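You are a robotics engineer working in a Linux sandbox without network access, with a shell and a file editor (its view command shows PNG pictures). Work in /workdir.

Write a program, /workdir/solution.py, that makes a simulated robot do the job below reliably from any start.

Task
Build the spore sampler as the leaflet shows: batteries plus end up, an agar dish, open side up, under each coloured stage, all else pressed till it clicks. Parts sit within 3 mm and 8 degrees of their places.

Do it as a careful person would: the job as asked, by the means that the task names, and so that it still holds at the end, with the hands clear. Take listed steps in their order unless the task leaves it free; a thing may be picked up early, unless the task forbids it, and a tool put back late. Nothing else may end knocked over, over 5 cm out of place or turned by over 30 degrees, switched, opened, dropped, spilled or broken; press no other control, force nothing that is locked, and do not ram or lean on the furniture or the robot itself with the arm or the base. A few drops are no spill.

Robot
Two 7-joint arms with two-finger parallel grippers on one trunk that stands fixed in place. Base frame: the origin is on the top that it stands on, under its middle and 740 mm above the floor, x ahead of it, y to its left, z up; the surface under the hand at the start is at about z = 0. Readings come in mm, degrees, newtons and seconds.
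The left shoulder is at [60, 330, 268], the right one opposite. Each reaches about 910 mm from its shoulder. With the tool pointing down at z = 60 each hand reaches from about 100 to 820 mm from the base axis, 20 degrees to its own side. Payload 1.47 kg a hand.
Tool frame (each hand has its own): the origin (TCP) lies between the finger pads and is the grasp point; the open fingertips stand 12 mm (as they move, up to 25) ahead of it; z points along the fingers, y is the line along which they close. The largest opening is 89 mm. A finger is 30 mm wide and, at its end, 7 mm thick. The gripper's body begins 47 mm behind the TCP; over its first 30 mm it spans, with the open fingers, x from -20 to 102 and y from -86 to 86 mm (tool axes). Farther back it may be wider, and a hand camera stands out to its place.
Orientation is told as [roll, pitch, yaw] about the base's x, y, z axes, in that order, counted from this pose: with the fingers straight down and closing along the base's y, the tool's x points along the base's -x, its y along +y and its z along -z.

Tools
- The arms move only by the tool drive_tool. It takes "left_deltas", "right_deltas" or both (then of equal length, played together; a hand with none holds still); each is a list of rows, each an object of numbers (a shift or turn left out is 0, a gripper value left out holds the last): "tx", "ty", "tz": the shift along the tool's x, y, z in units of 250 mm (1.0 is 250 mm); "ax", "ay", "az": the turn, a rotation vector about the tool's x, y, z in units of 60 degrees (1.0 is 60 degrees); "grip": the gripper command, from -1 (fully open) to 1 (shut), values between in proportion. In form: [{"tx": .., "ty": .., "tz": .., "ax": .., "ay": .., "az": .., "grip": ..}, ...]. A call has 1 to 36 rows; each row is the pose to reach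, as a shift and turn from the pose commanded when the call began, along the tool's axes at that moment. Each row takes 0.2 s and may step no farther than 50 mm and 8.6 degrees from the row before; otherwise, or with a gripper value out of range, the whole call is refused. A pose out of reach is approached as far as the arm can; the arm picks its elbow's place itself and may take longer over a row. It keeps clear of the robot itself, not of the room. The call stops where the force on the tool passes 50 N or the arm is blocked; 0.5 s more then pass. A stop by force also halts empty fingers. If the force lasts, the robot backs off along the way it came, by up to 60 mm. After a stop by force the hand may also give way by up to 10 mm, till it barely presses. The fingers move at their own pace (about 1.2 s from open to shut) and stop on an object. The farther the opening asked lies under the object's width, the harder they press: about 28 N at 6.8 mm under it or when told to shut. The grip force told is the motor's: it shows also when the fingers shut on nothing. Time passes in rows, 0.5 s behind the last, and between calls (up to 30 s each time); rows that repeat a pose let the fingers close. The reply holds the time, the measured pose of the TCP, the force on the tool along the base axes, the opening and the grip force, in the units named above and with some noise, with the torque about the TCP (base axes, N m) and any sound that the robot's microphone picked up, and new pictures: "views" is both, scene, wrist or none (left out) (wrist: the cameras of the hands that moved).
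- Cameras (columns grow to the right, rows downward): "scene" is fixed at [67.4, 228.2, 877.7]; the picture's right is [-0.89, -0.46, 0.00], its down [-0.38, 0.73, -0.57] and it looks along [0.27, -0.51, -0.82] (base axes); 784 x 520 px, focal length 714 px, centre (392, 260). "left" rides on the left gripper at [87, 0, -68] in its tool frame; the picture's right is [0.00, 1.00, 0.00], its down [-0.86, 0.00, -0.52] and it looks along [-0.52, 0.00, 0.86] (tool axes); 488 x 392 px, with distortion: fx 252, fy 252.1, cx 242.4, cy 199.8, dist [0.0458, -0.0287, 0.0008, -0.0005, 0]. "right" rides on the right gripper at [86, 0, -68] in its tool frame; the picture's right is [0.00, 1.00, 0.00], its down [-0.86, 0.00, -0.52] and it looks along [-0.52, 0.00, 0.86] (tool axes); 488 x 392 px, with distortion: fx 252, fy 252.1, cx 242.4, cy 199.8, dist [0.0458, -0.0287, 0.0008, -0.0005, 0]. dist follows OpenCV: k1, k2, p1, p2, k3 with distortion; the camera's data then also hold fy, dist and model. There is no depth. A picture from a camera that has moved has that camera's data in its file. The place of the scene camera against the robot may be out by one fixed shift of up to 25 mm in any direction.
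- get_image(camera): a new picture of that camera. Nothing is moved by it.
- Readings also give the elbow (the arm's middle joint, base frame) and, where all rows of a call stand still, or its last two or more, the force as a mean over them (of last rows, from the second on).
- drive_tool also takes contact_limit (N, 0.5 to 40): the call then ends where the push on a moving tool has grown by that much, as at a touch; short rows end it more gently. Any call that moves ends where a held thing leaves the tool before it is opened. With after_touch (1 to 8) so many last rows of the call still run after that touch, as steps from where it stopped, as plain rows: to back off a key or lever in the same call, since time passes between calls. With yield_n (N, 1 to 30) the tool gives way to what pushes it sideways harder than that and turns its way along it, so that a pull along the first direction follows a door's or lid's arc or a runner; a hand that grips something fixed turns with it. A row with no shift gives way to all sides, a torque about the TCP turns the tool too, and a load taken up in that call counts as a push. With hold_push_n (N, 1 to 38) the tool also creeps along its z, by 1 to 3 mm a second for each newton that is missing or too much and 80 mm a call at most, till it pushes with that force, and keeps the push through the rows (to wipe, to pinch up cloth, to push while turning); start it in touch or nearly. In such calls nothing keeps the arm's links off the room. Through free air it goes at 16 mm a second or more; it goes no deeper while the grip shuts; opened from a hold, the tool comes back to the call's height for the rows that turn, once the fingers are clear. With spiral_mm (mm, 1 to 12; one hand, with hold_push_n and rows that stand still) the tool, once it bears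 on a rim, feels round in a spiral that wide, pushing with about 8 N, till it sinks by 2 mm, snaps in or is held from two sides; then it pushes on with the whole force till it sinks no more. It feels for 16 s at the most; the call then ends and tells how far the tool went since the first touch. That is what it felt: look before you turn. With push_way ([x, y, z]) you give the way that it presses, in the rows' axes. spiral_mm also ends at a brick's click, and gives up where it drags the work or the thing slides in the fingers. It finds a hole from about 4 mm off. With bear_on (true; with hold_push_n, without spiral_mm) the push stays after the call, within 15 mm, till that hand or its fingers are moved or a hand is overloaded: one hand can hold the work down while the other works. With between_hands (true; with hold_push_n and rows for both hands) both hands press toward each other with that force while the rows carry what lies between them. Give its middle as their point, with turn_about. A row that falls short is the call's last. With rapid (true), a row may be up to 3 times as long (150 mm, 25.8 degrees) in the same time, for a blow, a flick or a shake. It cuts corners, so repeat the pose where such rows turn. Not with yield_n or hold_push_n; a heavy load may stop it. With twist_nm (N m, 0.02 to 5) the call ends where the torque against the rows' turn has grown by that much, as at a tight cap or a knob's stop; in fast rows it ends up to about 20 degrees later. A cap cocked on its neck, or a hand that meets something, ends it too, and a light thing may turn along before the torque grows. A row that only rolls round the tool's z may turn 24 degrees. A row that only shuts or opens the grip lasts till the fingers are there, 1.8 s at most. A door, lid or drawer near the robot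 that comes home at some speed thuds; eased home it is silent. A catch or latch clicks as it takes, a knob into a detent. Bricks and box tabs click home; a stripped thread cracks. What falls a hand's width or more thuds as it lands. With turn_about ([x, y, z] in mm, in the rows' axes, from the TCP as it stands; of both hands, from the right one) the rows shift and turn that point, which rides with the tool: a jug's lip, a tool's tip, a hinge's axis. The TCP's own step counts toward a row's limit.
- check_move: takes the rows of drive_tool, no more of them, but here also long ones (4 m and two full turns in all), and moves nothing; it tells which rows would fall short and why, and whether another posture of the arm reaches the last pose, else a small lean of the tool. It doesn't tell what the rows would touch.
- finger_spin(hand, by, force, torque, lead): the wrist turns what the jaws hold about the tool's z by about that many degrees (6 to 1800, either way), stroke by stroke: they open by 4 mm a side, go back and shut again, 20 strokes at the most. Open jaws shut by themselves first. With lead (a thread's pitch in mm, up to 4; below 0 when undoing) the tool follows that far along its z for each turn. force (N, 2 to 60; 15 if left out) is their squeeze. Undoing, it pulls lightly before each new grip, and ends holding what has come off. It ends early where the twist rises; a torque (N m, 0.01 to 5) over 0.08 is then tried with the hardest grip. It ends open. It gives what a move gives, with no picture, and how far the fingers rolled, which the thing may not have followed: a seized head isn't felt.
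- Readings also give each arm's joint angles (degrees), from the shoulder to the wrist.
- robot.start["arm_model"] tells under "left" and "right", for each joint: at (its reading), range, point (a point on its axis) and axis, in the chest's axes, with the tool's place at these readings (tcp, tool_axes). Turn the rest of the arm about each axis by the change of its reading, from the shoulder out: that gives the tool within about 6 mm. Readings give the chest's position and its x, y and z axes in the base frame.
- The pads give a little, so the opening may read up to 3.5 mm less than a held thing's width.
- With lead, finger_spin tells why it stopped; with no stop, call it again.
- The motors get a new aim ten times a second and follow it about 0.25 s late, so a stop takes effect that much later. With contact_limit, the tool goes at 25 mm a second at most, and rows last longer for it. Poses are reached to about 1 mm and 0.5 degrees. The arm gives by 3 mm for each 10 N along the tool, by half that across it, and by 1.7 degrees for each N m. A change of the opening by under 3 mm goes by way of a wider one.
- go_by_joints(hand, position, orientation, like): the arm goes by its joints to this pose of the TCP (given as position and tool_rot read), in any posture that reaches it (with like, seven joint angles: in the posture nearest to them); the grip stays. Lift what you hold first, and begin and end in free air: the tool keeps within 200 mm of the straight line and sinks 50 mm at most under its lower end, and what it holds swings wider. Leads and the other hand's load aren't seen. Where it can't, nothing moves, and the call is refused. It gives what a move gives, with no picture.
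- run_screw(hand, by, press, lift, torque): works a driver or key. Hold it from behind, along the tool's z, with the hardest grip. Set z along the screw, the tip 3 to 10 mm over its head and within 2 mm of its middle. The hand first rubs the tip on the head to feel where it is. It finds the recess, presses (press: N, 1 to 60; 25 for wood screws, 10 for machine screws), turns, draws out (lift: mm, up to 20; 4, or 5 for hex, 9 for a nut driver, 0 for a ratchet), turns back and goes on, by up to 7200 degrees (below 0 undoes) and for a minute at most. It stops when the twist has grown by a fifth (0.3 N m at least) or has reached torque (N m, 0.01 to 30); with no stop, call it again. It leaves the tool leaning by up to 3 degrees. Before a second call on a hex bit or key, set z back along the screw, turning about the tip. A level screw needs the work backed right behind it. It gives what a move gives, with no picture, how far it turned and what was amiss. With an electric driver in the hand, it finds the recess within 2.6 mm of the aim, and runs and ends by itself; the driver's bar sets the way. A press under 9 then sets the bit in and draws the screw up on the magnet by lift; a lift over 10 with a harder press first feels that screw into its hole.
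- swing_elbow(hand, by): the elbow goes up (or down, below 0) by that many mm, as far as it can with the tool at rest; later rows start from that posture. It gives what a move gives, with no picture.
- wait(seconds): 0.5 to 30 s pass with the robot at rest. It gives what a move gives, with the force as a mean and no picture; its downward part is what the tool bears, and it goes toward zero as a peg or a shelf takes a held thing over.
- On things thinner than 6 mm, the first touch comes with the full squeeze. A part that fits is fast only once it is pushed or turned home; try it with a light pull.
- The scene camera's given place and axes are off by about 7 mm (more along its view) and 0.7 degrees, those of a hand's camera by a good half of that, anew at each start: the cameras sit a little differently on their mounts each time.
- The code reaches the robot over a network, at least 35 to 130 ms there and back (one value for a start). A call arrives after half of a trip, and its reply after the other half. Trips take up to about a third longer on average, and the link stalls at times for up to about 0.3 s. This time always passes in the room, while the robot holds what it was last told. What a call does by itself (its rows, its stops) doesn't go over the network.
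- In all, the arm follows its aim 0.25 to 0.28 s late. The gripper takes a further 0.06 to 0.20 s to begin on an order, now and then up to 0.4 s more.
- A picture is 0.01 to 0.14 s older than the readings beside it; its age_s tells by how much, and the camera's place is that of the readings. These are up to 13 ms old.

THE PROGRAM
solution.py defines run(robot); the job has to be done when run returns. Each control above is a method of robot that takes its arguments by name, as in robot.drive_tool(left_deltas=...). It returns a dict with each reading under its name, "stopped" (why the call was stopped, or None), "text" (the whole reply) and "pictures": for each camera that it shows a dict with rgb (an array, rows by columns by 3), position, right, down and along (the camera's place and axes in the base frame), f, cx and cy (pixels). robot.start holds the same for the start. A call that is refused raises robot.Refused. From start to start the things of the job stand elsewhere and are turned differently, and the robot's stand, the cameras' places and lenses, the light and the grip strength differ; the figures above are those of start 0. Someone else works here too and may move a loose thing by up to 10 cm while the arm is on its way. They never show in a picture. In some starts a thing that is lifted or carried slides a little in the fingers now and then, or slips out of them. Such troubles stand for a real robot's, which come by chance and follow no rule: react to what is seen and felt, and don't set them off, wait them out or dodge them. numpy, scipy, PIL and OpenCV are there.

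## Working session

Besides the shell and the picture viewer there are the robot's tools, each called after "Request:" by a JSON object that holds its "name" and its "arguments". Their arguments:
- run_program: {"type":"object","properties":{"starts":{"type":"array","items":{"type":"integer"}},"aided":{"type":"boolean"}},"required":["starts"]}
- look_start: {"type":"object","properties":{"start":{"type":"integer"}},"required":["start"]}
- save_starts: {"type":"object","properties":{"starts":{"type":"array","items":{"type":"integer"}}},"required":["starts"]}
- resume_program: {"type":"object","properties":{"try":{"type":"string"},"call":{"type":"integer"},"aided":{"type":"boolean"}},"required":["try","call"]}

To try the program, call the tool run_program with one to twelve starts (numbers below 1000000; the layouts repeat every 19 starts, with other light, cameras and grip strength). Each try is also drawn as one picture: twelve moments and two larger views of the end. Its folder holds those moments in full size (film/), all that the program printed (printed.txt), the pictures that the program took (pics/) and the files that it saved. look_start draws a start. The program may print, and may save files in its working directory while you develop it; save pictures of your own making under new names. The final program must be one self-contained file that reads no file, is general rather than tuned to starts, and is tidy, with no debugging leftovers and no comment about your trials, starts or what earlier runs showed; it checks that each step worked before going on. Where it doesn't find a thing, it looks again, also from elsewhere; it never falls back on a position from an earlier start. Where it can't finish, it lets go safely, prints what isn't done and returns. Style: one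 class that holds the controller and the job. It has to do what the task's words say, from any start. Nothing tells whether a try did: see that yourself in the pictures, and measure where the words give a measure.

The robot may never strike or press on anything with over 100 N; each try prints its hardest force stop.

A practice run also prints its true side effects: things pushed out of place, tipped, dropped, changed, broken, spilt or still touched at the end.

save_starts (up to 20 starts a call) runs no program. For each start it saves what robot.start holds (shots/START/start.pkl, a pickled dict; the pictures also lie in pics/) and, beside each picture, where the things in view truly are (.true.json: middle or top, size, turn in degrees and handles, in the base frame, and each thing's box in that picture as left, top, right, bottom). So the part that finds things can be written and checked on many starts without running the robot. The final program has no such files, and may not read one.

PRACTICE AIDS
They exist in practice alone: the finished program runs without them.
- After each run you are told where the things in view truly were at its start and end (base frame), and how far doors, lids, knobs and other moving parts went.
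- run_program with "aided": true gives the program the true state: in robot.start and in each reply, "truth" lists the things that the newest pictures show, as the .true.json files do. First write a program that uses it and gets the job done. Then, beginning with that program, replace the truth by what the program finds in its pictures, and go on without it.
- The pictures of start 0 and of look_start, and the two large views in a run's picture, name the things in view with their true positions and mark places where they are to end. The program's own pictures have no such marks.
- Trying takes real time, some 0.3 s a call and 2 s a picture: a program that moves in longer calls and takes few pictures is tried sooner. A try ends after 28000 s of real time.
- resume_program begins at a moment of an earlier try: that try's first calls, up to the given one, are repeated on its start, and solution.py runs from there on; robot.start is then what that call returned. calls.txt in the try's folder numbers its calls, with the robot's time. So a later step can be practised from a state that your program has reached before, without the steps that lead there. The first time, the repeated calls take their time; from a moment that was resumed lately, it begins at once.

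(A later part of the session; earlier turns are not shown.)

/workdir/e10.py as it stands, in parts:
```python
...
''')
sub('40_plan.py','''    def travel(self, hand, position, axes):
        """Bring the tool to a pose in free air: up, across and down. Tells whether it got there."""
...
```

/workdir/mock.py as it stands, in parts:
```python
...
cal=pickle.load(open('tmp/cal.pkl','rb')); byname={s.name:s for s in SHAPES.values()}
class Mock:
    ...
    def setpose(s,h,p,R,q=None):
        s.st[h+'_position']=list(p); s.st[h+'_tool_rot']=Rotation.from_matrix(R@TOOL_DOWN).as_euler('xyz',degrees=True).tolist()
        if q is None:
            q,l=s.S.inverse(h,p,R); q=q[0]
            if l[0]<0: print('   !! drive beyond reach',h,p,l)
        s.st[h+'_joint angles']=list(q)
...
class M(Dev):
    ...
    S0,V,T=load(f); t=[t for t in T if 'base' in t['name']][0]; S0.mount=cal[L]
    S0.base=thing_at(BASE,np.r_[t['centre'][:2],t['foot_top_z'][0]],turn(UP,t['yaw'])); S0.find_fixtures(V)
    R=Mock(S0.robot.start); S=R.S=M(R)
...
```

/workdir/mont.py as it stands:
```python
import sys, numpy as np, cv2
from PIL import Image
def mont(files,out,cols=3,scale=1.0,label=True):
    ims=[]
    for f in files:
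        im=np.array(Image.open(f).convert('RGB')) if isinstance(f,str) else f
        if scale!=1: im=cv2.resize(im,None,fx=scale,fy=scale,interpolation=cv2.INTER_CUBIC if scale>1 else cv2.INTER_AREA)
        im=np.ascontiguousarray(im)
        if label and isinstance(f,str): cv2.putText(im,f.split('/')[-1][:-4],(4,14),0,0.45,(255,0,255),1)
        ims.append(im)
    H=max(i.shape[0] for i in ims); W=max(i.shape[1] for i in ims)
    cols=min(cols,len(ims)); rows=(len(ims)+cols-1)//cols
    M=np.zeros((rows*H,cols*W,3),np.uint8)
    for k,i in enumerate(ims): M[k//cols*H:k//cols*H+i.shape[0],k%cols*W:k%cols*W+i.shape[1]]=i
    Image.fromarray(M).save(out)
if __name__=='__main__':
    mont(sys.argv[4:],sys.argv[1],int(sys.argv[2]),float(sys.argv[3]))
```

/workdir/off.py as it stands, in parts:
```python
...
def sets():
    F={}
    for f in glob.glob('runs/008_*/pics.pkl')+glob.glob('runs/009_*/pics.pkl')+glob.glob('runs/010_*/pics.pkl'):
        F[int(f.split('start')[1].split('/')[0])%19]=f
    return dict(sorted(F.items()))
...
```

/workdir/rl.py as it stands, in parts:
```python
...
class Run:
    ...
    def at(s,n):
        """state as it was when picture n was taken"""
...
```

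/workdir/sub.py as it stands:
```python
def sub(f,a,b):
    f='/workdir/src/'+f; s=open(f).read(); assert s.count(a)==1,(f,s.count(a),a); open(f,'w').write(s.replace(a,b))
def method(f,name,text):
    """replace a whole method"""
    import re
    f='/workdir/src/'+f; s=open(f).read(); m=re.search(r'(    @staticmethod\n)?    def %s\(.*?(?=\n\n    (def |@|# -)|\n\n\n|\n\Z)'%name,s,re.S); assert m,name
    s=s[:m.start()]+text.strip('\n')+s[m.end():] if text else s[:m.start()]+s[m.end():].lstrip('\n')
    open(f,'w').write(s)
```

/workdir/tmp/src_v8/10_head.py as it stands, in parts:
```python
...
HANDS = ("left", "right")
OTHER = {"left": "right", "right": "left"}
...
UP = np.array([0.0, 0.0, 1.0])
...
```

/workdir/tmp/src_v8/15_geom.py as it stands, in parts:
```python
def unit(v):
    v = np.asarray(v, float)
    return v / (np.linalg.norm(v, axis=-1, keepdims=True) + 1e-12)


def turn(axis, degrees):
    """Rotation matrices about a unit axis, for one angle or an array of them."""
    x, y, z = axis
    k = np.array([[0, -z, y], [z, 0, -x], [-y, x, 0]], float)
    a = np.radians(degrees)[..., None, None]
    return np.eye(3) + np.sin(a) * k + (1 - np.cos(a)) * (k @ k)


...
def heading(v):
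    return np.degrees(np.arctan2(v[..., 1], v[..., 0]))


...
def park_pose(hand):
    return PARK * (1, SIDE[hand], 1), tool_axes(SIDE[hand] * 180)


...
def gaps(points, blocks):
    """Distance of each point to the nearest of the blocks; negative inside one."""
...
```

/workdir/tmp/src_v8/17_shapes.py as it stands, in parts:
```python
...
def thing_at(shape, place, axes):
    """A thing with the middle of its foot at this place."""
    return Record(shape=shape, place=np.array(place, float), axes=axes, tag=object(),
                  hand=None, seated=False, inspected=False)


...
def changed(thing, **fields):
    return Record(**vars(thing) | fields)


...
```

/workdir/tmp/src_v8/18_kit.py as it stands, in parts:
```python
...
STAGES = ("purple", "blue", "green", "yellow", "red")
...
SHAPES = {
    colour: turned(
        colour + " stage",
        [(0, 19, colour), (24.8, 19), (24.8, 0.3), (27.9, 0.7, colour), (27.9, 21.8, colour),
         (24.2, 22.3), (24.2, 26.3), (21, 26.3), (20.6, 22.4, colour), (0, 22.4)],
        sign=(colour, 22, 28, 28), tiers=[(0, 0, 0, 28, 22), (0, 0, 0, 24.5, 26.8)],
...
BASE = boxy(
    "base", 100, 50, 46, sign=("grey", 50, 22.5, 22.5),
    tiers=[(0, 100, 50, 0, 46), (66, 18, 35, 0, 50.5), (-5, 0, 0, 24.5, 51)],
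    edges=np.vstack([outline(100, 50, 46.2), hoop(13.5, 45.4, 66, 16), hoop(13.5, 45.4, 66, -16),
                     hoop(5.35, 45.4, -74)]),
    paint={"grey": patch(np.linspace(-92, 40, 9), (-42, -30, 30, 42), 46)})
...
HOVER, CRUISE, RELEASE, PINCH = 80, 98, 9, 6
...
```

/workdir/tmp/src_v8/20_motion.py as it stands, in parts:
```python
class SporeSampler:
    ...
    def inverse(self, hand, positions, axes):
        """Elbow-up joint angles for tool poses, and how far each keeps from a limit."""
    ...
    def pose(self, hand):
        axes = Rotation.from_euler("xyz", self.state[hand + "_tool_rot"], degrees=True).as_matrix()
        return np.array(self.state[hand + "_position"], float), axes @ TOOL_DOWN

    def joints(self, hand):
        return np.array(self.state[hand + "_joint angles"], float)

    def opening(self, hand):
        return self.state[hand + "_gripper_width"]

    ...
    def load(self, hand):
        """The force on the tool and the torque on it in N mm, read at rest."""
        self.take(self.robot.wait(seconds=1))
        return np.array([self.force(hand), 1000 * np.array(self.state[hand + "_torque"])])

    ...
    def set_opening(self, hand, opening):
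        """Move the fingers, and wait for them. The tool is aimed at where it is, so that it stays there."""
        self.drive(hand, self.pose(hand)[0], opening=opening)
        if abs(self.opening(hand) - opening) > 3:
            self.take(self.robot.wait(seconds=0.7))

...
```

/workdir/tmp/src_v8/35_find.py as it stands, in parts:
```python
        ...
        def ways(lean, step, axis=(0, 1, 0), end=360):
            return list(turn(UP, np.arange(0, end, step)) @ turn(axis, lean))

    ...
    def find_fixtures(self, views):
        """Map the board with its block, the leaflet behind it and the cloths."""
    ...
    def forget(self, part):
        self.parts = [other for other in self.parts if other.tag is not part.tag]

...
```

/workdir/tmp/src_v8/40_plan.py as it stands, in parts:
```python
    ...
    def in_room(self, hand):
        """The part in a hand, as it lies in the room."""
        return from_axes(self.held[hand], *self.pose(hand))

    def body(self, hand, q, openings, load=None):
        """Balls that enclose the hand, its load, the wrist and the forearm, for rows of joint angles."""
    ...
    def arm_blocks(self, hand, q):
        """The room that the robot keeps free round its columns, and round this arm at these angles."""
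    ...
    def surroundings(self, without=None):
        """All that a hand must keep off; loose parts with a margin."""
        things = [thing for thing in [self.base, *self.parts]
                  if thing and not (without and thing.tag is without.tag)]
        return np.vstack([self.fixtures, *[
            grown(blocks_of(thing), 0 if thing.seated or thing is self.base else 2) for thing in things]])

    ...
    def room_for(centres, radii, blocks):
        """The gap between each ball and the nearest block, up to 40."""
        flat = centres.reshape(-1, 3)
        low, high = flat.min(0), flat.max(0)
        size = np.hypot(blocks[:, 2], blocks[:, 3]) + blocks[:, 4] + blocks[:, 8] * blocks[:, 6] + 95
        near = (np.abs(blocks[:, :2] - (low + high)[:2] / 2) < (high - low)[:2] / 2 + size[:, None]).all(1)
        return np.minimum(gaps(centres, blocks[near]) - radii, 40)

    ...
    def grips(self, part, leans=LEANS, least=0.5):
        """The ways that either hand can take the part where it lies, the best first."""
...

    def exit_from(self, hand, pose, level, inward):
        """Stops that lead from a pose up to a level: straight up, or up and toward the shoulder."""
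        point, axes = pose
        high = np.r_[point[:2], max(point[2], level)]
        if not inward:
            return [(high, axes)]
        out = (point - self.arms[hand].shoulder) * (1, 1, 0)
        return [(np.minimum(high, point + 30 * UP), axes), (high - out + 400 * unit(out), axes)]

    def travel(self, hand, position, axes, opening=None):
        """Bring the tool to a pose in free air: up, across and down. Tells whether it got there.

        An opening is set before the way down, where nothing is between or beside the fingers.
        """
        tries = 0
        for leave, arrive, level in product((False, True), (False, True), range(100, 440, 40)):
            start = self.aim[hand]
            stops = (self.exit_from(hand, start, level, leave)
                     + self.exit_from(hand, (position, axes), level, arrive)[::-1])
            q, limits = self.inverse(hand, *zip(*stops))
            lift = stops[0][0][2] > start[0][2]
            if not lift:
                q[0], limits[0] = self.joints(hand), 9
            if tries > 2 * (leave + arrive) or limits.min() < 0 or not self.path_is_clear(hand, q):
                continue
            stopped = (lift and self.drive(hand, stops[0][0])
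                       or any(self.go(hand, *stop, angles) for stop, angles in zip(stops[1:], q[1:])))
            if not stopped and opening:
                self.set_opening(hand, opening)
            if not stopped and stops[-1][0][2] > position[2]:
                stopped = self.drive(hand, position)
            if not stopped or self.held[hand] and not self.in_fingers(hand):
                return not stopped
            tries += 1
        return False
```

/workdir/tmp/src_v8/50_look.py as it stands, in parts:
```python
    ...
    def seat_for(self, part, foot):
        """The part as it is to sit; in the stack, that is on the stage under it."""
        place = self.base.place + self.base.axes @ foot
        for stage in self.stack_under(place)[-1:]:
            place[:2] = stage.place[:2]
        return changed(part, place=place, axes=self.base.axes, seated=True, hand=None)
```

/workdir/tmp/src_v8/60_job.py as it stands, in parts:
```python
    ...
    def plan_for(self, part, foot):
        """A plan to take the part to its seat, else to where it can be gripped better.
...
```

```bash
cd /workdir && cat off.py | head -40; cat > t86.py <<'E'
from rl import *
R=Run('034_start87'); S,v=R.at(107)
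h='left'; p,A=v.tool; p=p+80*UP
o='right'; S.state[o+'_joint angles']=S.inverse(o,*park_pose(o))[0][0]
q,l=S.inverse(h,p,A); print(q,l)
def show(q):
    centres,radii=S.body(h,q,[S.opening(h)],S.held[h])
    other=S.arm_blocks(o,S.joints(o)[None])
    for nm,r in (('sur',S.room_for(centres,radii,S.surroundings())),('z',centres[...,2]-radii-CRUISE+15),('oth',S.room_for(centres,radii,other)+10)):
        print(nm,r.min(1).round(1),r.argmin(1),len(radii))
show(q)
for z in range(100,440,40):
    q,l=S.inverse(h,np.r_[p[:2],z],A); print(z,l); show(q)
E
python3 t86.py
```

```text
"""offline harness"""
import pickle,glob,sys,time,numpy as np,cv2
from mont import mont
np.set_printoptions(precision=2,suppress=True,linewidth=170)
exec(compile(''.join(open(f).read() for f in sorted(glob.glob('/workdir/src/*.py'))),'sol','exec'))
class FakeRobot:
    Refused=RuntimeError
    def __init__(s,start): s.start=start
def sets():
    F={}
    for f in glob.glob('runs/008_*/pics.pkl')+glob.glob('runs/009_*/pics.pkl')+glob.glob('runs/010_*/pics.pkl'):
        F[int(f.split('start')[1].split('/')[0])%19]=f
    return dict(sorted(F.items()))
def mk(S,p):
    S.state=p['read']; v=S.view_of(p['cam'],p); v.tag=p['tag']; v.truth=p['truth']; return v
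def load(f):
    D=pickle.load(open(f,'rb'))
    if isinstance(D,list):
        n=int(f.split('start')[1].split('/')[0])%19
        D=dict(pics=D,start=pickle.load(open('shots/%d/start.pkl'%n,'rb')))
    S=SporeSampler(FakeRobot(D['start'])); V=[mk(S,p) for p in D['pics']]
    T=[]
    for tr in [D['start'].get('truth')]+[p['truth'] for p in D['pics']]:
        for t in tr or []:
            if not any(t['name']==u['name'] and np.hypot(*np.subtract(t['centre'],u['centre'])[:2])<8 for u in T): T.append(t)
    return S,V,T
def draw(S,v,things,c=None,w=70,sc=3,free=False):
    im=v.rgb.copy()
    if free: im=(im*(0.5+0.5*S.layer(v,'free')[...,None])).astype(np.uint8)
    if c is None and w: c=S.project(v,middle(things[0]))[0]
    if w:
        o=np.rint(c-w).astype(int); im=cv2.warpAffine(im,np.array([[1,0,-o[0]],[0,1,-o[1]]],float),(2*w,2*w))
    else: o=np.zeros(2)
    im=cv2.resize(im,None,fx=sc,fy=sc,interpolation=cv2.INTER_CUBIC)
    for t in things:
        for a in (S.edges_seen(v,t,S.screens(t))[1]-o+0.5)*sc-0.5:
            if abs(a).max()<5000: cv2.circle(im,(int(round(a[0])),int(round(a[1]))),1 if sc>1.5 else 0,(255,0,255),-1)
    return im
[[ 77.71  25.8    0.   106.5   20.49  33.31  96.95]] [29.31]
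sur [27.3] [64] 128
z [-3.4] [73] 128
oth [10.5] [64] 128
100 [26.99]
sur [27.3] [64] 128
z [-22.7] [73] 128
oth [10.5] [64] 128
140 [31.89]
sur [27.3] [64] 128
z [17.3] [73] 128
oth [10.5] [64] 128
180 [37.11]
sur [27.3] [64] 128
z [57.3] [73] 128
oth [1.9] [65] 128
220 [42.62]
sur [27.3] [64] 128
z [97.3] [73] 128
oth [-7.2] [64] 128
260 [48.37]
sur [38.1] [37] 128
z [137.3] [73] 128
oth [-7.2] [64] 128
300 [54.37]
sur [38.1] [37] 128
z [177.3] [73] 128
oth [-12.2] [65] 128
340 [60.67]
sur [38.1] [37] 128
z [217.3] [73] 128
oth [-18.] [64] 128
380 [53.09]
sur [40.] [0] 128
z [257.3] [73] 128
oth [-18.] [64] 128
420 [43.19]
sur [40.] [0] 128
z [297.3] [73] 128
oth [-28.8] [64] 128
```

```bash
cd /workdir && cp -r src tmp/src_v8b && cat > t87.py <<'E'
"""stress of travel: parts at random places"""
import sys
args=sys.argv[1:]; sys.argv=sys.argv[:1]+['none']
exec(open('mock.py').read())
rng=np.random.default_rng(1); tot=[0,0,0,0]
for L,f in sets().items():
    if str(L) not in args: continue
    S0,V,T=load(f); t=[t for t in T if 'base' in t['name']][0]; S0.mount=cal[L]
    S0.base=thing_at(BASE,np.r_[t['centre'][:2],t['foot_top_z'][0]],turn(UP,t['yaw'])); S0.find_fixtures(V)
    rng=np.random.default_rng(L)
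    for k in range(30):
        R=Mock(S0.robot.start); S=R.S=M(R)
        S.base,S.board,S.fixtures,S.cloths=S0.base,S0.board,S0.fixtures,S0.cloths
        for h in HANDS: R.setpose(h,*park_pose(h)); S.state=dict(R.st); S.aim[h]=S.pose(h)
        n=rng.integers(0,5)
        for i,c in enumerate(STAGES[:n]): S.parts.append(S.seat_for(thing_at(SHAPES[c],np.zeros(3),np.eye(3)),(-5,0,46+22*i)))
        while True:
            p=np.r_[rng.uniform(110,330),rng.uniform(-480,0),9] if k%2 else np.r_[rng.uniform(110,560),rng.uniform(-520,320),9]
            if gaps(p[None]+5*UP,S.surroundings())[0]>22: break
        kind=['dish',STAGES[n]][rng.integers(2)]; foot=(-5,0,46+22*n)
        part=changed(thing_at(SHAPES[kind],p,turn(UP,rng.uniform(0,360))@turn((0,1,0),rng.choice([0,0,16]))),inspected=True); S.parts.append(part)
        S.active=rng.choice(HANDS); plan=S.plan_for(part,foot)
        if not plan: tot[3]+=1; continue
        h=plan.hand; tot[0]+=1
        if not S.travel(h,plan.way.position+HOVER*UP,plan.way.axes,plan.opening): tot[1]+=1; print(L,k,'in',h,plan.way.position); continue
        S.w=plan.hold.width; S.set_opening(h,0); S.held[h]=changed(plan.hold,hand=h); S.forget(part)
        w=S.ways(h,S.held[h],plan.target,(S.w,S.w+RELEASE),-1.5)[0]
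        if not S.travel(h,w.position+HOVER*UP,w.axes): tot[2]+=1; print(L,k,'out',h,plan.way.position,w.position)
print(tot)
E
nproc; for a in "0 1 2 3 4" "5 6 7 8 9" "10 11 12 13 14" "15 16 17 18"; do (OMP_NUM_THREADS=1 python3 t87.py $a > "tmp/t87_${a%% *}.txt" 2>&1 &) ; done; sleep 200; tail -n 30 tmp/t87_*.txt
```

```text
2
==> tmp/t87_0.txt <==
2 11 in left [ 208.6 -380.2   39.2]
[150, 1, 0, 0]

==> tmp/t87_10.txt <==
11 23 in left [ 191.4 -407.6   38. ]
11 27 in left [ 277.3 -351.7   34.6]
13 23 in left [ 249.9 -317.4   40. ]
[149, 3, 0, 1]

==> tmp/t87_15.txt <==
16 13 in left [ 271.8 -317.3   42.1]
16 17 in left [ 287.8 -326.5   40. ]
16 18 in right [210.7 309.4  37.7]
18 25 in left [ 253.3 -369.6   37.7]
[120, 4, 0, 0]

==> tmp/t87_5.txt <==
7 7 in left [ 291.7 -397.4   38.8]
7 15 in left [ 237.8 -403.6   33.6]
7 24 in left [ 274.3 -368.3   43. ]
[150, 3, 0, 0]
```

```bash
cd /workdir && cat > e20.py <<'E'
from sub import *
method('40_plan.py','exit_from','''
    def exits_from(self, hand, pose, level):
        """Lists of stops that lead from a pose up to a level: straight up, toward the shoulder, or ahead."""
        point, axes = pose
        high = np.r_[point[:2], max(point[2], level)]
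        low, out = np.minimum(high, point + 30 * UP), (point - self.arms[hand].shoulder) * (1, 1, 0)
        return [[(stop, axes) for stop in stops]
                for stops in ([high], [low, high - out + 400 * unit(out)], [low, high + (120, 0, 0)])]
''')
sub('40_plan.py','''        for leave, arrive, level in product((False, True), (False, True), range(100, 440, 40)):
            start = self.aim[hand]
            stops = (self.exit_from(hand, start, level, leave)
                     + self.exit_from(hand, (position, axes), level, arrive)[::-1])
''','''        for (leave, arrive), level in product(sorted(product(range(3), repeat=2), key=max), range(100, 440, 40)):
            start = self.aim[hand]
            stops = (self.exits_from(hand, start, level)[leave]
                     + self.exits_from(hand, (position, axes), level)[arrive][::-1])
''')
sub('40_plan.py','tries > 2 * (leave + arrive)','tries > 2 * max(leave, arrive)')
E
python3 e20.py; for a in "0 1 2 3 4 5 6 7 8 9" "10 11 12 13 14 15 16 17 18"; do (OMP_NUM_THREADS=1 python3 t87.py $a > "tmp/t87b_${a%% *}.txt" 2>&1 &) ; done; sleep 150; tail -n 30 tmp/t87b_*.txt
```

```text
==> tmp/t87b_0.txt <==

==> tmp/t87b_10.txt <==
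11 23 in left [ 191.4 -407.6   38. ]
11 27 in left [ 277.3 -351.7   34.6]
13 23 in left [ 249.9 -317.4   40. ]
16 13 in left [ 271.8 -317.3   42.1]
16 17 in left [ 287.8 -326.5   40. ]
16 18 in right [210.7 309.4  37.7]
18 25 in left [ 253.3 -369.6   37.7]
[269, 7, 0, 1]
```

```bash
cd /workdir && sed -e "s/print(L,k,'in',h,plan.way.position); continue/print(L,k,'in',h,plan.way.position); dbg(S,h,plan); continue/" t87.py > t88.py && python3 - <<'E'
s=open('/workdir/t88.py').read()
s=s.replace("rng=np.random.default_rng(1);","""def dbg(S,h,plan):
    p,A=plan.way.position+HOVER*UP,plan.way.axes; o=OTHER[h]
    def show(q):
        centres,radii=S.body(h,q,[S.opening(h)],S.held[h]); other=S.arm_blocks(o,S.joints(o)[None])
        return ' '.join('%s %.0f@%d/%d'%(nm,r.min(),*np.unravel_index(r.argmin(),r.shape)) for nm,r in (('sur',S.room_for(centres,radii,S.surroundings())),('z',centres[...,2]-radii-CRUISE+15),('oth',S.room_for(centres,radii,other)+10)))
    print('  cost',plan.cost,[(g.hand,round(g.cost,1)) for g in S.grips(S.parts[-1])[:4]],'yaw',heading(A[:,0]))
    for z in (p[2],140,220,300):
        q,l=S.inverse(h,np.r_[p[:2],z],A); print('   ',round(z),l,q[0].round(),show(q),'| path',show(np.linspace(S.joints(h),q[0],50)))
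rng=np.random.default_rng(1);""")
open('/workdir/t88.py','w').write(s)
E
python3 t88.py 11 16
```

```text
11 23 in left [ 191.4 -407.6   38. ]
  cost 16.854647991497036 [('left', np.float64(10.7)), ('right', np.float64(12.3)), ('left', np.float64(13.2)), ('right', np.float64(13.3))] yaw 1.4490052870909698
    118 [25.9] [68. 62.  0. 50. 49. 67. 58.] sur 40@0/0 z 3@0/41 oth 19@0/64 | path sur -55@38/66 z 3@49/41 oth 19@49/64
    140 [25.3] [68. 61.  0. 49. 48. 69. 60.] sur 40@0/0 z 25@0/41 oth 16@0/63 | path sur -39@38/66 z 25@49/41 oth 16@49/63
    220 [17.6] [68. 58.  0. 42. 46. 76. 67.] sur 40@0/0 z 105@0/41 oth -15@0/37 | path sur -14@33/41 z 105@49/41 oth -15@49/37
    300 [-99.] [67. 66.  0. 17. 44. 89. 79.] sur 40@0/0 z 182@0/41 oth -21@0/37 | path sur 40@0/0 z 182@49/41 oth -21@49/37
11 27 in left [ 277.3 -351.7   34.6]
  cost 6.233302861218473 [('left', np.float64(3.5)), ('left', np.float64(3.7)), ('left', np.float64(4.4)), ('left', np.float64(6.4))] yaw -135.69341478233602
    115 [9.3] [ 72.  66.   0.  33.   0.  81. -63.] sur 40@0/0 z 20@0/5 oth 30@0/78 | path sur -64@36/32 z 20@49/5 oth 30@49/78
    140 [-99.] [ 72.  69.   0.  23.  -0.  88. -63.] sur 40@0/0 z 45@0/5 oth 25@0/78 | path sur -50@37/37 z 45@49/5 oth 25@49/78
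    220 [-99.] [ 72.  69.   0.  11.  -0. 100. -63.] sur 40@0/0 z 118@0/5 oth 16@0/66 | path sur 6@37/32 z 118@49/5 oth 16@49/66
    300 [-99.] [ 72.  63.   0.  10.  -0. 106. -63.] sur 40@0/0 z 185@0/5 oth -3@0/66 | path sur 40@0/0 z 185@49/5 oth -3@49/66
16 13 in left [ 271.8 -317.3   42.1]
  cost 9.391903477207793 [('left', np.float64(4.8)), ('left', np.float64(5.7)), ('left', np.float64(6.3)), ('left', np.float64(7.2))] yaw -124.66843512697996
    122 [35.6] [ 72.  50.   0.  60.  -1.  71. -52.] sur 40@0/0 z 27@0/9 oth 27@0/66 | path sur -67@36/41 z 27@49/9 oth 27@49/66
    140 [33.7] [ 72.  50.   0.  58.  -1.  73. -52.] sur 40@0/0 z 45@0/9 oth 27@0/66 | path sur -56@37/37 z 45@49/9 oth 27@49/66
    220 [18.3] [ 72.  51.   0.  42.  -1.  87. -52.] sur 40@0/0 z 125@0/9 oth 27@0/66 | path sur -4@38/39 z 125@49/9 oth 27@49/66
    300 [-99.] [ 72.  62.   0.  10.  -1. 108. -53.] sur 40@0/0 z 195@0/9 oth 11@0/66 | path sur 40@0/0 z 195@49/9 oth 11@49/66
16 17 in left [ 287.8 -326.5   40. ]
  cost 8.650933227379388 [('left', np.float64(2.6)), ('left', np.float64(6.6)), ('left', np.float64(8.0)), ('right', np.float64(8.1))] yaw -136.42636155993955
    120 [29.] [ 71.  54.   0.  53.   0.  73. -66.] sur 40@0/0 z 25@0/5 oth 27@0/66 | path sur -73@37/32 z 25@49/5 oth 27@49/66
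    140 [26.5] [ 71.  54.   0.  51.   0.  75. -66.] sur 40@0/0 z 45@0/5 oth 27@0/66 | path sur -59@38/37 z 45@49/5 oth 27@49/66
    220 [-99.] [ 71.  62.   0.  23.   0.  95. -66.] sur 40@0/0 z 125@0/5 oth 26@0/66 | path sur -4@39/32 z 125@49/5 oth 26@49/66
    300 [-99.] [ 71.  63.   0.  10.   0. 107. -66.] sur 40@0/0 z 192@0/5 oth 6@0/66 | path sur 40@0/0 z 192@49/5 oth 6@49/66
16 18 in right [210.7 309.4  37.7]
  cost 14.48735974904759 [('right', np.float64(11.1)), ('left', np.float64(11.8)), ('left', np.float64(12.8)), ('right', np.float64(15.9))] yaw 17.25717356182276
    118 [30.5] [72. 53.  0. 55. 12. 81. 52.] sur 40@0/0 z 19@0/9 oth 9@0/64 | path sur -42@34/9 z 19@49/9 oth 9@49/64
    140 [27.9] [72. 53.  0. 52. 12. 84. 53.] sur 40@0/0 z 42@0/9 oth 9@0/64 | path sur -31@34/9 z 42@49/9 oth 9@49/64
    220 [4.4] [ 72.  59.   0.  28.  12. 101.  56.] sur 40@0/0 z 122@0/9 oth -4@0/64 | path sur 9@34/9 z 122@49/9 oth -4@49/64
    300 [-99.] [ 72.  62.   0.  10.  13. 115.  59.] sur 40@0/0 z 189@0/9 oth -8@0/47 | path sur 40@0/0 z 189@49/9 oth -8@49/47
[60, 5, 0, 0]
```

```bash
cd /workdir && cat > e21.py <<'E'
from sub import *
method('40_plan.py','exits_from','''
    def exits_from(self, hand, pose, level):
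        """Lists of stops that lead from a pose up to a level: straight up, toward an easy reach, or ahead."""
        point, axes = pose
        high, out = np.r_[point[:2], max(point[2], level)], (point - self.arms[hand].shoulder) * (1, 1, 0)
        asides = 400 * unit(out) - out, 160 * unit(out) - 0.4 * out, (120, 0, 0)
        return [[(high, axes)]] + [[(np.minimum(high, point + 30 * UP), axes), (high + aside, axes)]
                                   for aside in asides]
''')
sub('40_plan.py','product(range(3), repeat=2)','product(range(4), repeat=2)')
sub('40_plan.py','tries > 2 * max(leave, arrive)','tries > min(2 * (leave + arrive), 4)')
E
python3 e21.py; for a in "2 7 11" "13 16 18"; do (OMP_NUM_THREADS=1 python3 t88.py $a > "tmp/t87c_${a%% *}.txt" 2>&1 &) ; done; sleep 70; tail -n 30 tmp/t87c_*.txt
```

```text
==> tmp/t87c_13.txt <==
  cost 7.127832679909219 [('left', np.float64(1.0)), ('left', np.float64(4.8)), ('left', np.float64(6.2)), ('left', np.float64(6.8))] yaw 147.5505398920136
    120 [36.2] [  74.   48.    0.   65.    0.   68. -139.] sur 40@0/0 z 25@0/9 oth 18@0/72 | path sur -36@34/37 z 25@49/9 oth 18@49/72
    140 [36.2] [  74.   47.    0.   63.    0.   70. -139.] sur 40@0/0 z 45@0/9 oth 16@0/79 | path sur -26@34/37 z 45@49/9 oth 16@49/79
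    220 [26.1] [  74.   47.    0.   50.    0.   83. -139.] sur 40@0/0 z 125@0/9 oth 3@0/66 | path sur 15@34/37 z 125@49/9 oth 3@49/66
    300 [-99.] [  74.   57.    0.   20.    0.  103. -139.] sur 40@0/0 z 200@0/9 oth 3@0/67 | path sur 40@0/0 z 200@49/9 oth 3@49/67
16 13 in left [ 271.8 -317.3   42.1]
  cost 9.391903477207793 [('left', np.float64(4.8)), ('left', np.float64(5.7)), ('left', np.float64(6.3)), ('left', np.float64(7.2))] yaw -124.66843512697996
    122 [35.6] [ 72.  50.   0.  60.  -1.  71. -52.] sur 40@0/0 z 27@0/9 oth 27@0/66 | path sur -67@36/41 z 27@49/9 oth 27@49/66
    140 [33.7] [ 72.  50.   0.  58.  -1.  73. -52.] sur 40@0/0 z 45@0/9 oth 27@0/66 | path sur -56@37/37 z 45@49/9 oth 27@49/66
    220 [18.3] [ 72.  51.   0.  42.  -1.  87. -52.] sur 40@0/0 z 125@0/9 oth 27@0/66 | path sur -4@38/39 z 125@49/9 oth 27@49/66
    300 [-99.] [ 72.  62.   0.  10.  -1. 108. -53.] sur 40@0/0 z 195@0/9 oth 11@0/66 | path sur 40@0/0 z 195@49/9 oth 11@49/66
16 17 in left [ 287.8 -326.5   40. ]
  cost 8.650933227379388 [('left', np.float64(2.6)), ('left', np.float64(6.6)), ('left', np.float64(8.0)), ('right', np.float64(8.1))] yaw -136.42636155993955
    120 [29.] [ 71.  54.   0.  53.   0.  73. -66.] sur 40@0/0 z 25@0/5 oth 27@0/66 | path sur -73@37/32 z 25@49/5 oth 27@49/66
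    140 [26.5] [ 71.  54.   0.  51.   0.  75. -66.] sur 40@0/0 z 45@0/5 oth 27@0/66 | path sur -59@38/37 z 45@49/5 oth 27@49/66
    220 [-99.] [ 71.  62.   0.  23.   0.  95. -66.] sur 40@0/0 z 125@0/5 oth 26@0/66 | path sur -4@39/32 z 125@49/5 oth 26@49/66
    300 [-99.] [ 71.  63.   0.  10.   0. 107. -66.] sur 40@0/0 z 192@0/5 oth 6@0/66 | path sur 40@0/0 z 192@49/5 oth 6@49/66
16 18 in right [210.7 309.4  37.7]
  cost 14.48735974904759 [('right', np.float64(11.1)), ('left', np.float64(11.8)), ('left', np.float64(12.8)), ('right', np.float64(15.9))] yaw 17.25717356182276
    118 [30.5] [72. 53.  0. 55. 12. 81. 52.] sur 40@0/0 z 19@0/9 oth 9@0/64 | path sur -42@34/9 z 19@49/9 oth 9@49/64
    140 [27.9] [72. 53.  0. 52. 12. 84. 53.] sur 40@0/0 z 42@0/9 oth 9@0/64 | path sur -31@34/9 z 42@49/9 oth 9@49/64
    220 [4.4] [ 72.  59.   0.  28.  12. 101.  56.] sur 40@0/0 z 122@0/9 oth -4@0/64 | path sur 9@34/9 z 122@49/9 oth -4@49/64
    300 [-99.] [ 72.  62.   0.  10.  13. 115.  59.] sur 40@0/0 z 189@0/9 oth -8@0/47 | path sur 40@0/0 z 189@49/9 oth -8@49/47
18 25 in left [ 253.3 -369.6   37.7]
  cost 8.866554082561708 [('left', np.float64(5.5)), ('left', np.float64(6.4)), ('right', np.float64(6.7)), ('right', np.float64(6.8))] yaw -139.1108856782024
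    118 [26.3] [ 70.  57.   0.  50.  15.  67. -74.] sur 40@0/0 z 20@0/5 oth 25@0/66 | path sur -66@36/37 z 20@49/5 oth 25@49/66
    140 [23.8] [ 70.  57.   0.  48.  15.  70. -73.] sur 40@0/0 z 42@0/5 oth 25@0/66 | path sur -52@36/37 z 42@49/5 oth 25@49/66
    220 [-99.] [ 70.  64.   0.  23.  14.  88. -69.] sur 40@0/0 z 121@0/5 oth 24@0/66 | path sur 5@37/32 z 121@49/5 oth 24@49/66
    300 [-99.] [ 70.  64.   0.  10.  14. 100. -66.] sur 40@0/0 z 189@0/5 oth 2@0/66 | path sur 40@0/0 z 189@49/5 oth 2@49/66
[90, 5, 0, 0]

==> tmp/t87c_2.txt <==
  cost 10.098576490384316 [('left', np.float64(4.0)), ('right', np.float64(8.0)), ('left', np.float64(8.0)), ('right', np.float64(8.5))] yaw -159.2205618660239
    119 [28.5] [ 71.  58.   0.  52.   4.  54. -89.] sur 40@0/0 z 10@0/5 oth 23@0/66 | path sur -65@37/32 z 10@49/5 oth 23@49/66
    140 [26.6] [ 71.  57.   0.  51.   4.  57. -89.] sur 40@0/0 z 31@0/5 oth 23@0/66 | path sur -49@37/32 z 31@49/5 oth 23@49/66
    220 [9.2] [ 71.  59.   0.  33.   4.  72. -88.] sur 40@0/0 z 111@0/5 oth 23@0/66 | path sur 7@39/32 z 111@49/5 oth 23@49/66
    300 [-99.] [ 71.  65.   0.  10.   3.  89. -87.] sur 40@0/0 z 182@0/5 oth 4@0/66 | path sur 40@0/0 z 182@49/5 oth 4@49/66
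7 15 in left [ 237.8 -403.6   33.6]
  cost 7.981499164094121 [('left', np.float64(5.5)), ('right', np.float64(6.8)), ('right', np.float64(6.8)), ('left', np.float64(6.9))] yaw -149.3117532091018
    114 [27.] [ 74.  58.   0.  51.  11.  58. -79.] sur 40@0/0 z 7@0/5 oth 16@0/78 | path sur -65@36/32 z 7@49/5 oth 16@49/78
    140 [24.5] [ 74.  57.   0.  49.  11.  62. -79.] sur 40@0/0 z 34@0/5 oth 15@0/18 | path sur -51@37/37 z 34@49/5 oth 15@49/18
    220 [-1.1] [ 73.  64.   0.  23.  10.  80. -75.] sur 40@0/0 z 114@0/5 oth 13@0/78 | path sur 6@38/32 z 114@49/5 oth 13@49/78
    300 [-99.] [ 73.  65.   0.  10.   9.  92. -74.] sur 40@0/0 z 183@0/5 oth -5@0/67 | path sur 40@0/0 z 183@49/5 oth -5@49/67
7 24 in left [ 274.3 -368.3   43. ]
  cost 12.822656506072422 [('left', np.float64(8.1)), ('right', np.float64(8.5)), ('right', np.float64(8.8)), ('left', np.float64(9.0))] yaw -130.41788191950778
    123 [27.4] [ 69.  57.   0.  51.  14.  65. -67.] sur 40@0/0 z 25@0/5 oth 44@0/19 | path sur -65@36/32 z 25@49/5 oth 44@49/19
    140 [25.6] [ 69.  56.   0.  50.  14.  68. -66.] sur 40@0/0 z 42@0/5 oth 44@0/18 | path sur -56@37/37 z 42@49/5 oth 44@49/18
    220 [2.1] [ 69.  62.   0.  26.  13.  85. -62.] sur 40@0/0 z 122@0/5 oth 38@0/19 | path sur -1@38/32 z 122@49/5 oth 38@49/19
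    300 [-99.] [ 68.  64.   0.  10.  13.  98. -59.] sur 40@0/0 z 190@0/5 oth 30@0/66 | path sur 40@0/0 z 190@49/5 oth 30@49/66
11 23 in left [ 191.4 -407.6   38. ]
  cost 16.854647991497036 [('left', np.float64(10.7)), ('right', np.float64(12.3)), ('left', np.float64(13.2)), ('right', np.float64(13.3))] yaw 1.4490052870909698
    118 [25.9] [68. 62.  0. 50. 49. 67. 58.] sur 40@0/0 z 3@0/41 oth 19@0/64 | path sur -55@38/66 z 3@49/41 oth 19@49/64
    140 [25.3] [68. 61.  0. 49. 48. 69. 60.] sur 40@0/0 z 25@0/41 oth 16@0/63 | path sur -39@38/66 z 25@49/41 oth 16@49/63
    220 [17.6] [68. 58.  0. 42. 46. 76. 67.] sur 40@0/0 z 105@0/41 oth -15@0/37 | path sur -14@33/41 z 105@49/41 oth -15@49/37
    300 [-99.] [67. 66.  0. 17. 44. 89. 79.] sur 40@0/0 z 182@0/41 oth -21@0/37 | path sur 40@0/0 z 182@49/41 oth -21@49/37
11 27 in left [ 277.3 -351.7   34.6]
  cost 6.233302861218473 [('left', np.float64(3.5)), ('left', np.float64(3.7)), ('left', np.float64(4.4)), ('left', np.float64(6.4))] yaw -135.69341478233602
    115 [9.3] [ 72.  66.   0.  33.   0.  81. -63.] sur 40@0/0 z 20@0/5 oth 30@0/78 | path sur -64@36/32 z 20@49/5 oth 30@49/78
    140 [-99.] [ 72.  69.   0.  23.  -0.  88. -63.] sur 40@0/0 z 45@0/5 oth 25@0/78 | path sur -50@37/37 z 45@49/5 oth 25@49/78
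    220 [-99.] [ 72.  69.   0.  11.  -0. 100. -63.] sur 40@0/0 z 118@0/5 oth 16@0/66 | path sur 6@37/32 z 118@49/5 oth 16@49/66
    300 [-99.] [ 72.  63.   0.  10.  -0. 106. -63.] sur 40@0/0 z 185@0/5 oth -3@0/66 | path sur 40@0/0 z 185@49/5 oth -3@49/66
[90, 5, 0, 0]
```

```bash
cd /workdir && cp tmp/src_v8b/40_plan.py src/ && python3 e20.py && cat > t86.py <<'E'
from rl import *
R=Run('034_start87'); S,v=R.at(107)
h='left'; p,A=v.tool; p=p+80*UP
o='right'; S.state[o+'_joint angles']=S.inverse(o,*park_pose(o))[0][0]
S.state[h+'_joint angles']=S.inverse(h,p,A)[0][0]; S.aim[h]=(p,A); S.state[h+'_position']=p
S.drive=lambda h,p,*a,**k: print('drive',p)
S.go=lambda h,p,*a,**k: print('go',p)
S.held[h].width=39
t=S.seat_for(S.in_room(h),(-5,0,46+88))
for w in S.ways(h,S.held[h],t,(39,48),-1.5)[:8]:
    t0=time.time(); print(heading(w.axes[:,0]),S.travel(h,w.position+80*UP,w.axes),time.time()-t0)
E
python3 t86.py
```

```text
drive [ 167.  -279.4  140. ]
go [393.9  -72.41 257.86]
81.99655407390087 True 0.012018680572509766
drive [ 167.  -279.4  140. ]
go [394.54 -72.57 257.86]
67.01013920652026 True 0.010957479476928711
drive [ 167.  -279.4  140. ]
go [395.13 -72.88 257.86]
52.02336154756437 True 0.010685920715332031
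drive [ 167.  -279.4  140. ]
go [395.61 -73.34 257.86]
37.03532548196752 True 0.011153459548950195
drive [ 167.  -279.4  140. ]
go [395.96 -73.91 257.85]
22.045219046379675 True 0.01117253303527832
drive [ 167.  -279.4  140. ]
go [396.15 -74.55 257.85]
7.052368363588316 True 0.01003885269165039
drive [ 167.  -279.4  140. ]
go [396.16 -75.21 257.85]
-7.943716532185604 True 0.010267019271850586
drive [ 167.  -279.4  140. ]
go [396.01 -75.86 257.85]
-22.943307573492607 True 0.010085582733154297
```

```bash
cd /workdir && cat mkres.py; sed -n 480,492p runs/034_start87/calls.txt | cut -c1-250; grep -n "right" runs/034_start87/calls.txt | awk -F: '$1<490' | tail -5 | cut -c1-300; cp src/40_plan.py /tmp/new40.py; cp tmp/src_v8b/40_plan.py src/; python3 t86.py | tail -3; cp /tmp/new40.py src/40_plan.py
```

```text
"""mkres.py RUN n tail.py : build a solution.py that starts from the state of picture n"""
import pickle,sys,base64,zlib,glob
run,n,tail=sys.argv[1],int(sys.argv[2]),sys.argv[3]
D=pickle.load(open('runs/%s/meta.pkl'%run,'rb')); m=D['meta'][n]
def plain(x):
    import numpy as np
    if isinstance(x,np.ndarray): return ('nd',x.tolist())
    if isinstance(x,np.generic): return x.item()
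    if isinstance(x,dict): return {k:plain(v) for k,v in x.items()}
    if isinstance(x,list): return [plain(v) for v in x]
    return x
st={k:m[k] for k in ('held','mount','parts','base','board','fixtures','cloths')}; st['hand']=m['view']['hand']; st['tool']=list(m['view']['tool']); st['arm_model']=D['start']['arm_model']
src=''.join(open(f).read() for f in sorted(glob.glob('src/*.py')))+open('dev_tail.py').read()
src+='\nSTATE=%r\n'%plain(st)+'''
def unplain(x):
    if isinstance(x,tuple) and x and x[0]=='nd': return np.array(x[1])
    if isinstance(x,dict): return {k:unplain(v) for k,v in x.items()}
    if isinstance(x,list): return [unplain(v) for v in x]
    return x
def restored(cls,robot):
    st=unplain(STATE); robot.start.setdefault('arm_model',st['arm_model']); s=cls(robot)
    byname={x.name:x for x in list(SHAPES.values())+[BASE,BOARD]}; un=lambda d: d and Record(**dict(d,shape=byname[d['shape']]))
    s.mount=st['mount']; s.parts=[un(p) for p in st['parts']]; s.base=un(st['base']); s.board=un(st['board']); s.fixtures=st['fixtures']; s.cloths=st['cloths']
    s.active=h=st['hand']; p,R=st['tool']; t=un(st['held']); s.limit=1e9
    if t: s.held[h]=changed(t,place=(t.place-p)@R,axes=R.T@t.axes)
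    return s
def run(robot):
    s=restored(Exp,robot)
    try: s.build()
    except BaseException: s.say(traceback.format_exc()[-900:],brief=True); print(s.brief[-1])
    open('log.txt','w').write('\\n'.join(s.lines)+'\\n')
    pickle.dump(dict(meta=s.meta,start={k:v for k,v in robot.start.items() if k!='pictures'}),open('meta.pkl','wb'))
'''+open(tail).read()
open('solution.py','w').write(src); compile(src,'s','exec'); print('call',m['call'])
480 639.7 s get_image
481 640.5 s drive_tool
482 642.1 s drive_tool
483 643.5 s drive_tool
484 644.8 s wait
485 644.9 s get_image
486 646.5 s drive_tool
487 654.4 s drive_tool
488 655.6 s drive_tool
489 657.5 s drive_tool
490 659.0 s go_by_joints
491 660.6 s drive_tool
492 660.7 s get_image
drive [ 167.  -279.4  140. ]
go [396.01 -75.86 257.85]
-22.943307573492607 True 0.009218692779541016
```

```bash
cd /workdir && cat > x7.py <<'E'

class Exp(Dev):
    def build(s):
        h='left'; o='right'
        print(s.joints(h),s.joints(o),s.pose(o)[0],s.inverse(h,*s.pose(h)),s.inverse(o,*park_pose(o)))
        q=s.joints(h)[None]; s.held[h].width=39
        centres,radii=s.body(h,q,[s.opening(h)],s.held[h]); other=s.arm_blocks(o,s.joints(o)[None])
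        for nm,r in (('sur',s.room_for(centres,radii,s.surroundings())),('z',centres[...,2]-radii-CRUISE+15),('oth',s.room_for(centres,radii,other)+10)):
            print(nm,r.min(1).round(1),r.argmin(1),len(radii))
        t=s.seat_for(s.in_room(h),(-5,0,46+88))
        w=s.ways(h,s.held[h],t,(39,48),-1.5)[0]
        print(s.travel(h,w.position+80*UP,w.axes))
E
python3 mkres.py 034_start87 107 x7.py
```

```text
call 485
```

Request:
{"name": "resume_program", "arguments": {"try": "034_start87", "call": 486}}

```text
start 87: the program ran to its end; ended at 649 s after 2 calls; force stops 0; side effects: sp dish3 is still touched; picture: runs/035_start87/film.png
truly, at the start (base frame, mm): sampler base middle [393.0, -80.0, 35.0], turned -90.0 degrees; agar dish middle [491.0, -165.0, 17.0], turned 43.0 degrees; agar dish middle [195.0, -208.0, 17.0], turned -54.0 degrees; agar dish middle [387.0, -335.0, 17.0], turned -43.0 degrees; agar dish middle [173.0, -281.0, 12.0], turned -45.0 degrees; agar dish middle [297.0, -98.0, 17.0], turned -71.0 degrees; sampler battery middle [572.0, -340.0, 25.0], turned -10.0 degrees; purple jet stage middle [378.0, 81.0, 23.0], turned -49.0 degrees; blue jet stage middle [468.0, 205.0, 23.0], turned -90.0 degrees; green jet stage middle [544.0, 182.0, 19.0], turned -101.0 degrees; yellow jet stage middle [390.0, 201.0, 23.0], turned 23.0 degrees; red jet stage middle [283.0, 129.0, 23.0], turned -13.0 degrees; dust cap middle [299.0, -225.0, 17.0], turned 144.0 degrees; flow meter middle [203.0, -19.0, 47.0], turned -10.0 degrees; battery cover middle [265.0, -434.0, 16.0], turned 167.0 degrees; spore sampler parts board middle [358.0, -80.0, 13.0], turned -90.0 degrees
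truly, at the end (base frame, mm): sampler base middle [393.0, -80.0, 35.0], turned -90.0 degrees; agar dish middle [393.0, -75.0, 85.0], turned 57.0 degrees; agar dish middle [393.0, -75.0, 231.0], turned 1.0 degrees; agar dish middle [392.0, -75.0, 63.0], turned -86.0 degrees; sampler battery middle [408.0, -146.0, 46.0], turned 51.0 degrees; purple jet stage middle [393.0, -75.0, 69.0], turned -64.0 degrees; blue jet stage middle [393.0, -75.0, 91.0], turned -102.0 degrees; green jet stage middle [393.0, -75.0, 113.0], turned -133.0 degrees; yellow jet stage middle [393.0, -75.0, 135.0], turned 10.0 degrees; red jet stage middle [283.0, 129.0, 23.0], turned -13.0 degrees; dust cap middle [299.0, -225.0, 17.0], turned 144.0 degrees; flow meter middle [203.0, -19.0, 47.0], turned -10.0 degrees; spore sampler parts board middle [358.0, -80.0, 13.0], turned -90.0 degrees; spore sampler leaflet middle [629.0, -80.0, 133.0], turned -90.0 degrees
[ 76.9  25.9   0.7 106.4  20.   33.2  97.2] [ -99.    -6.4   -3.8   98.9   -0.4   87.4 -102.5] [ -39.6 -759.9  380.1] (array([[ 77.6,  26. ,   0. , 106.4,  20.6,  33.3,  96.7]]), array([29.3])) (array([[-103.1,   -6.4,    0. ,   99. ,    0. ,   87.3, -103.1]]), array([71.9]))
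sur [28.8] [64] 128
z [-3.5] [73] 128
oth [5.2] [64] 128
True
```

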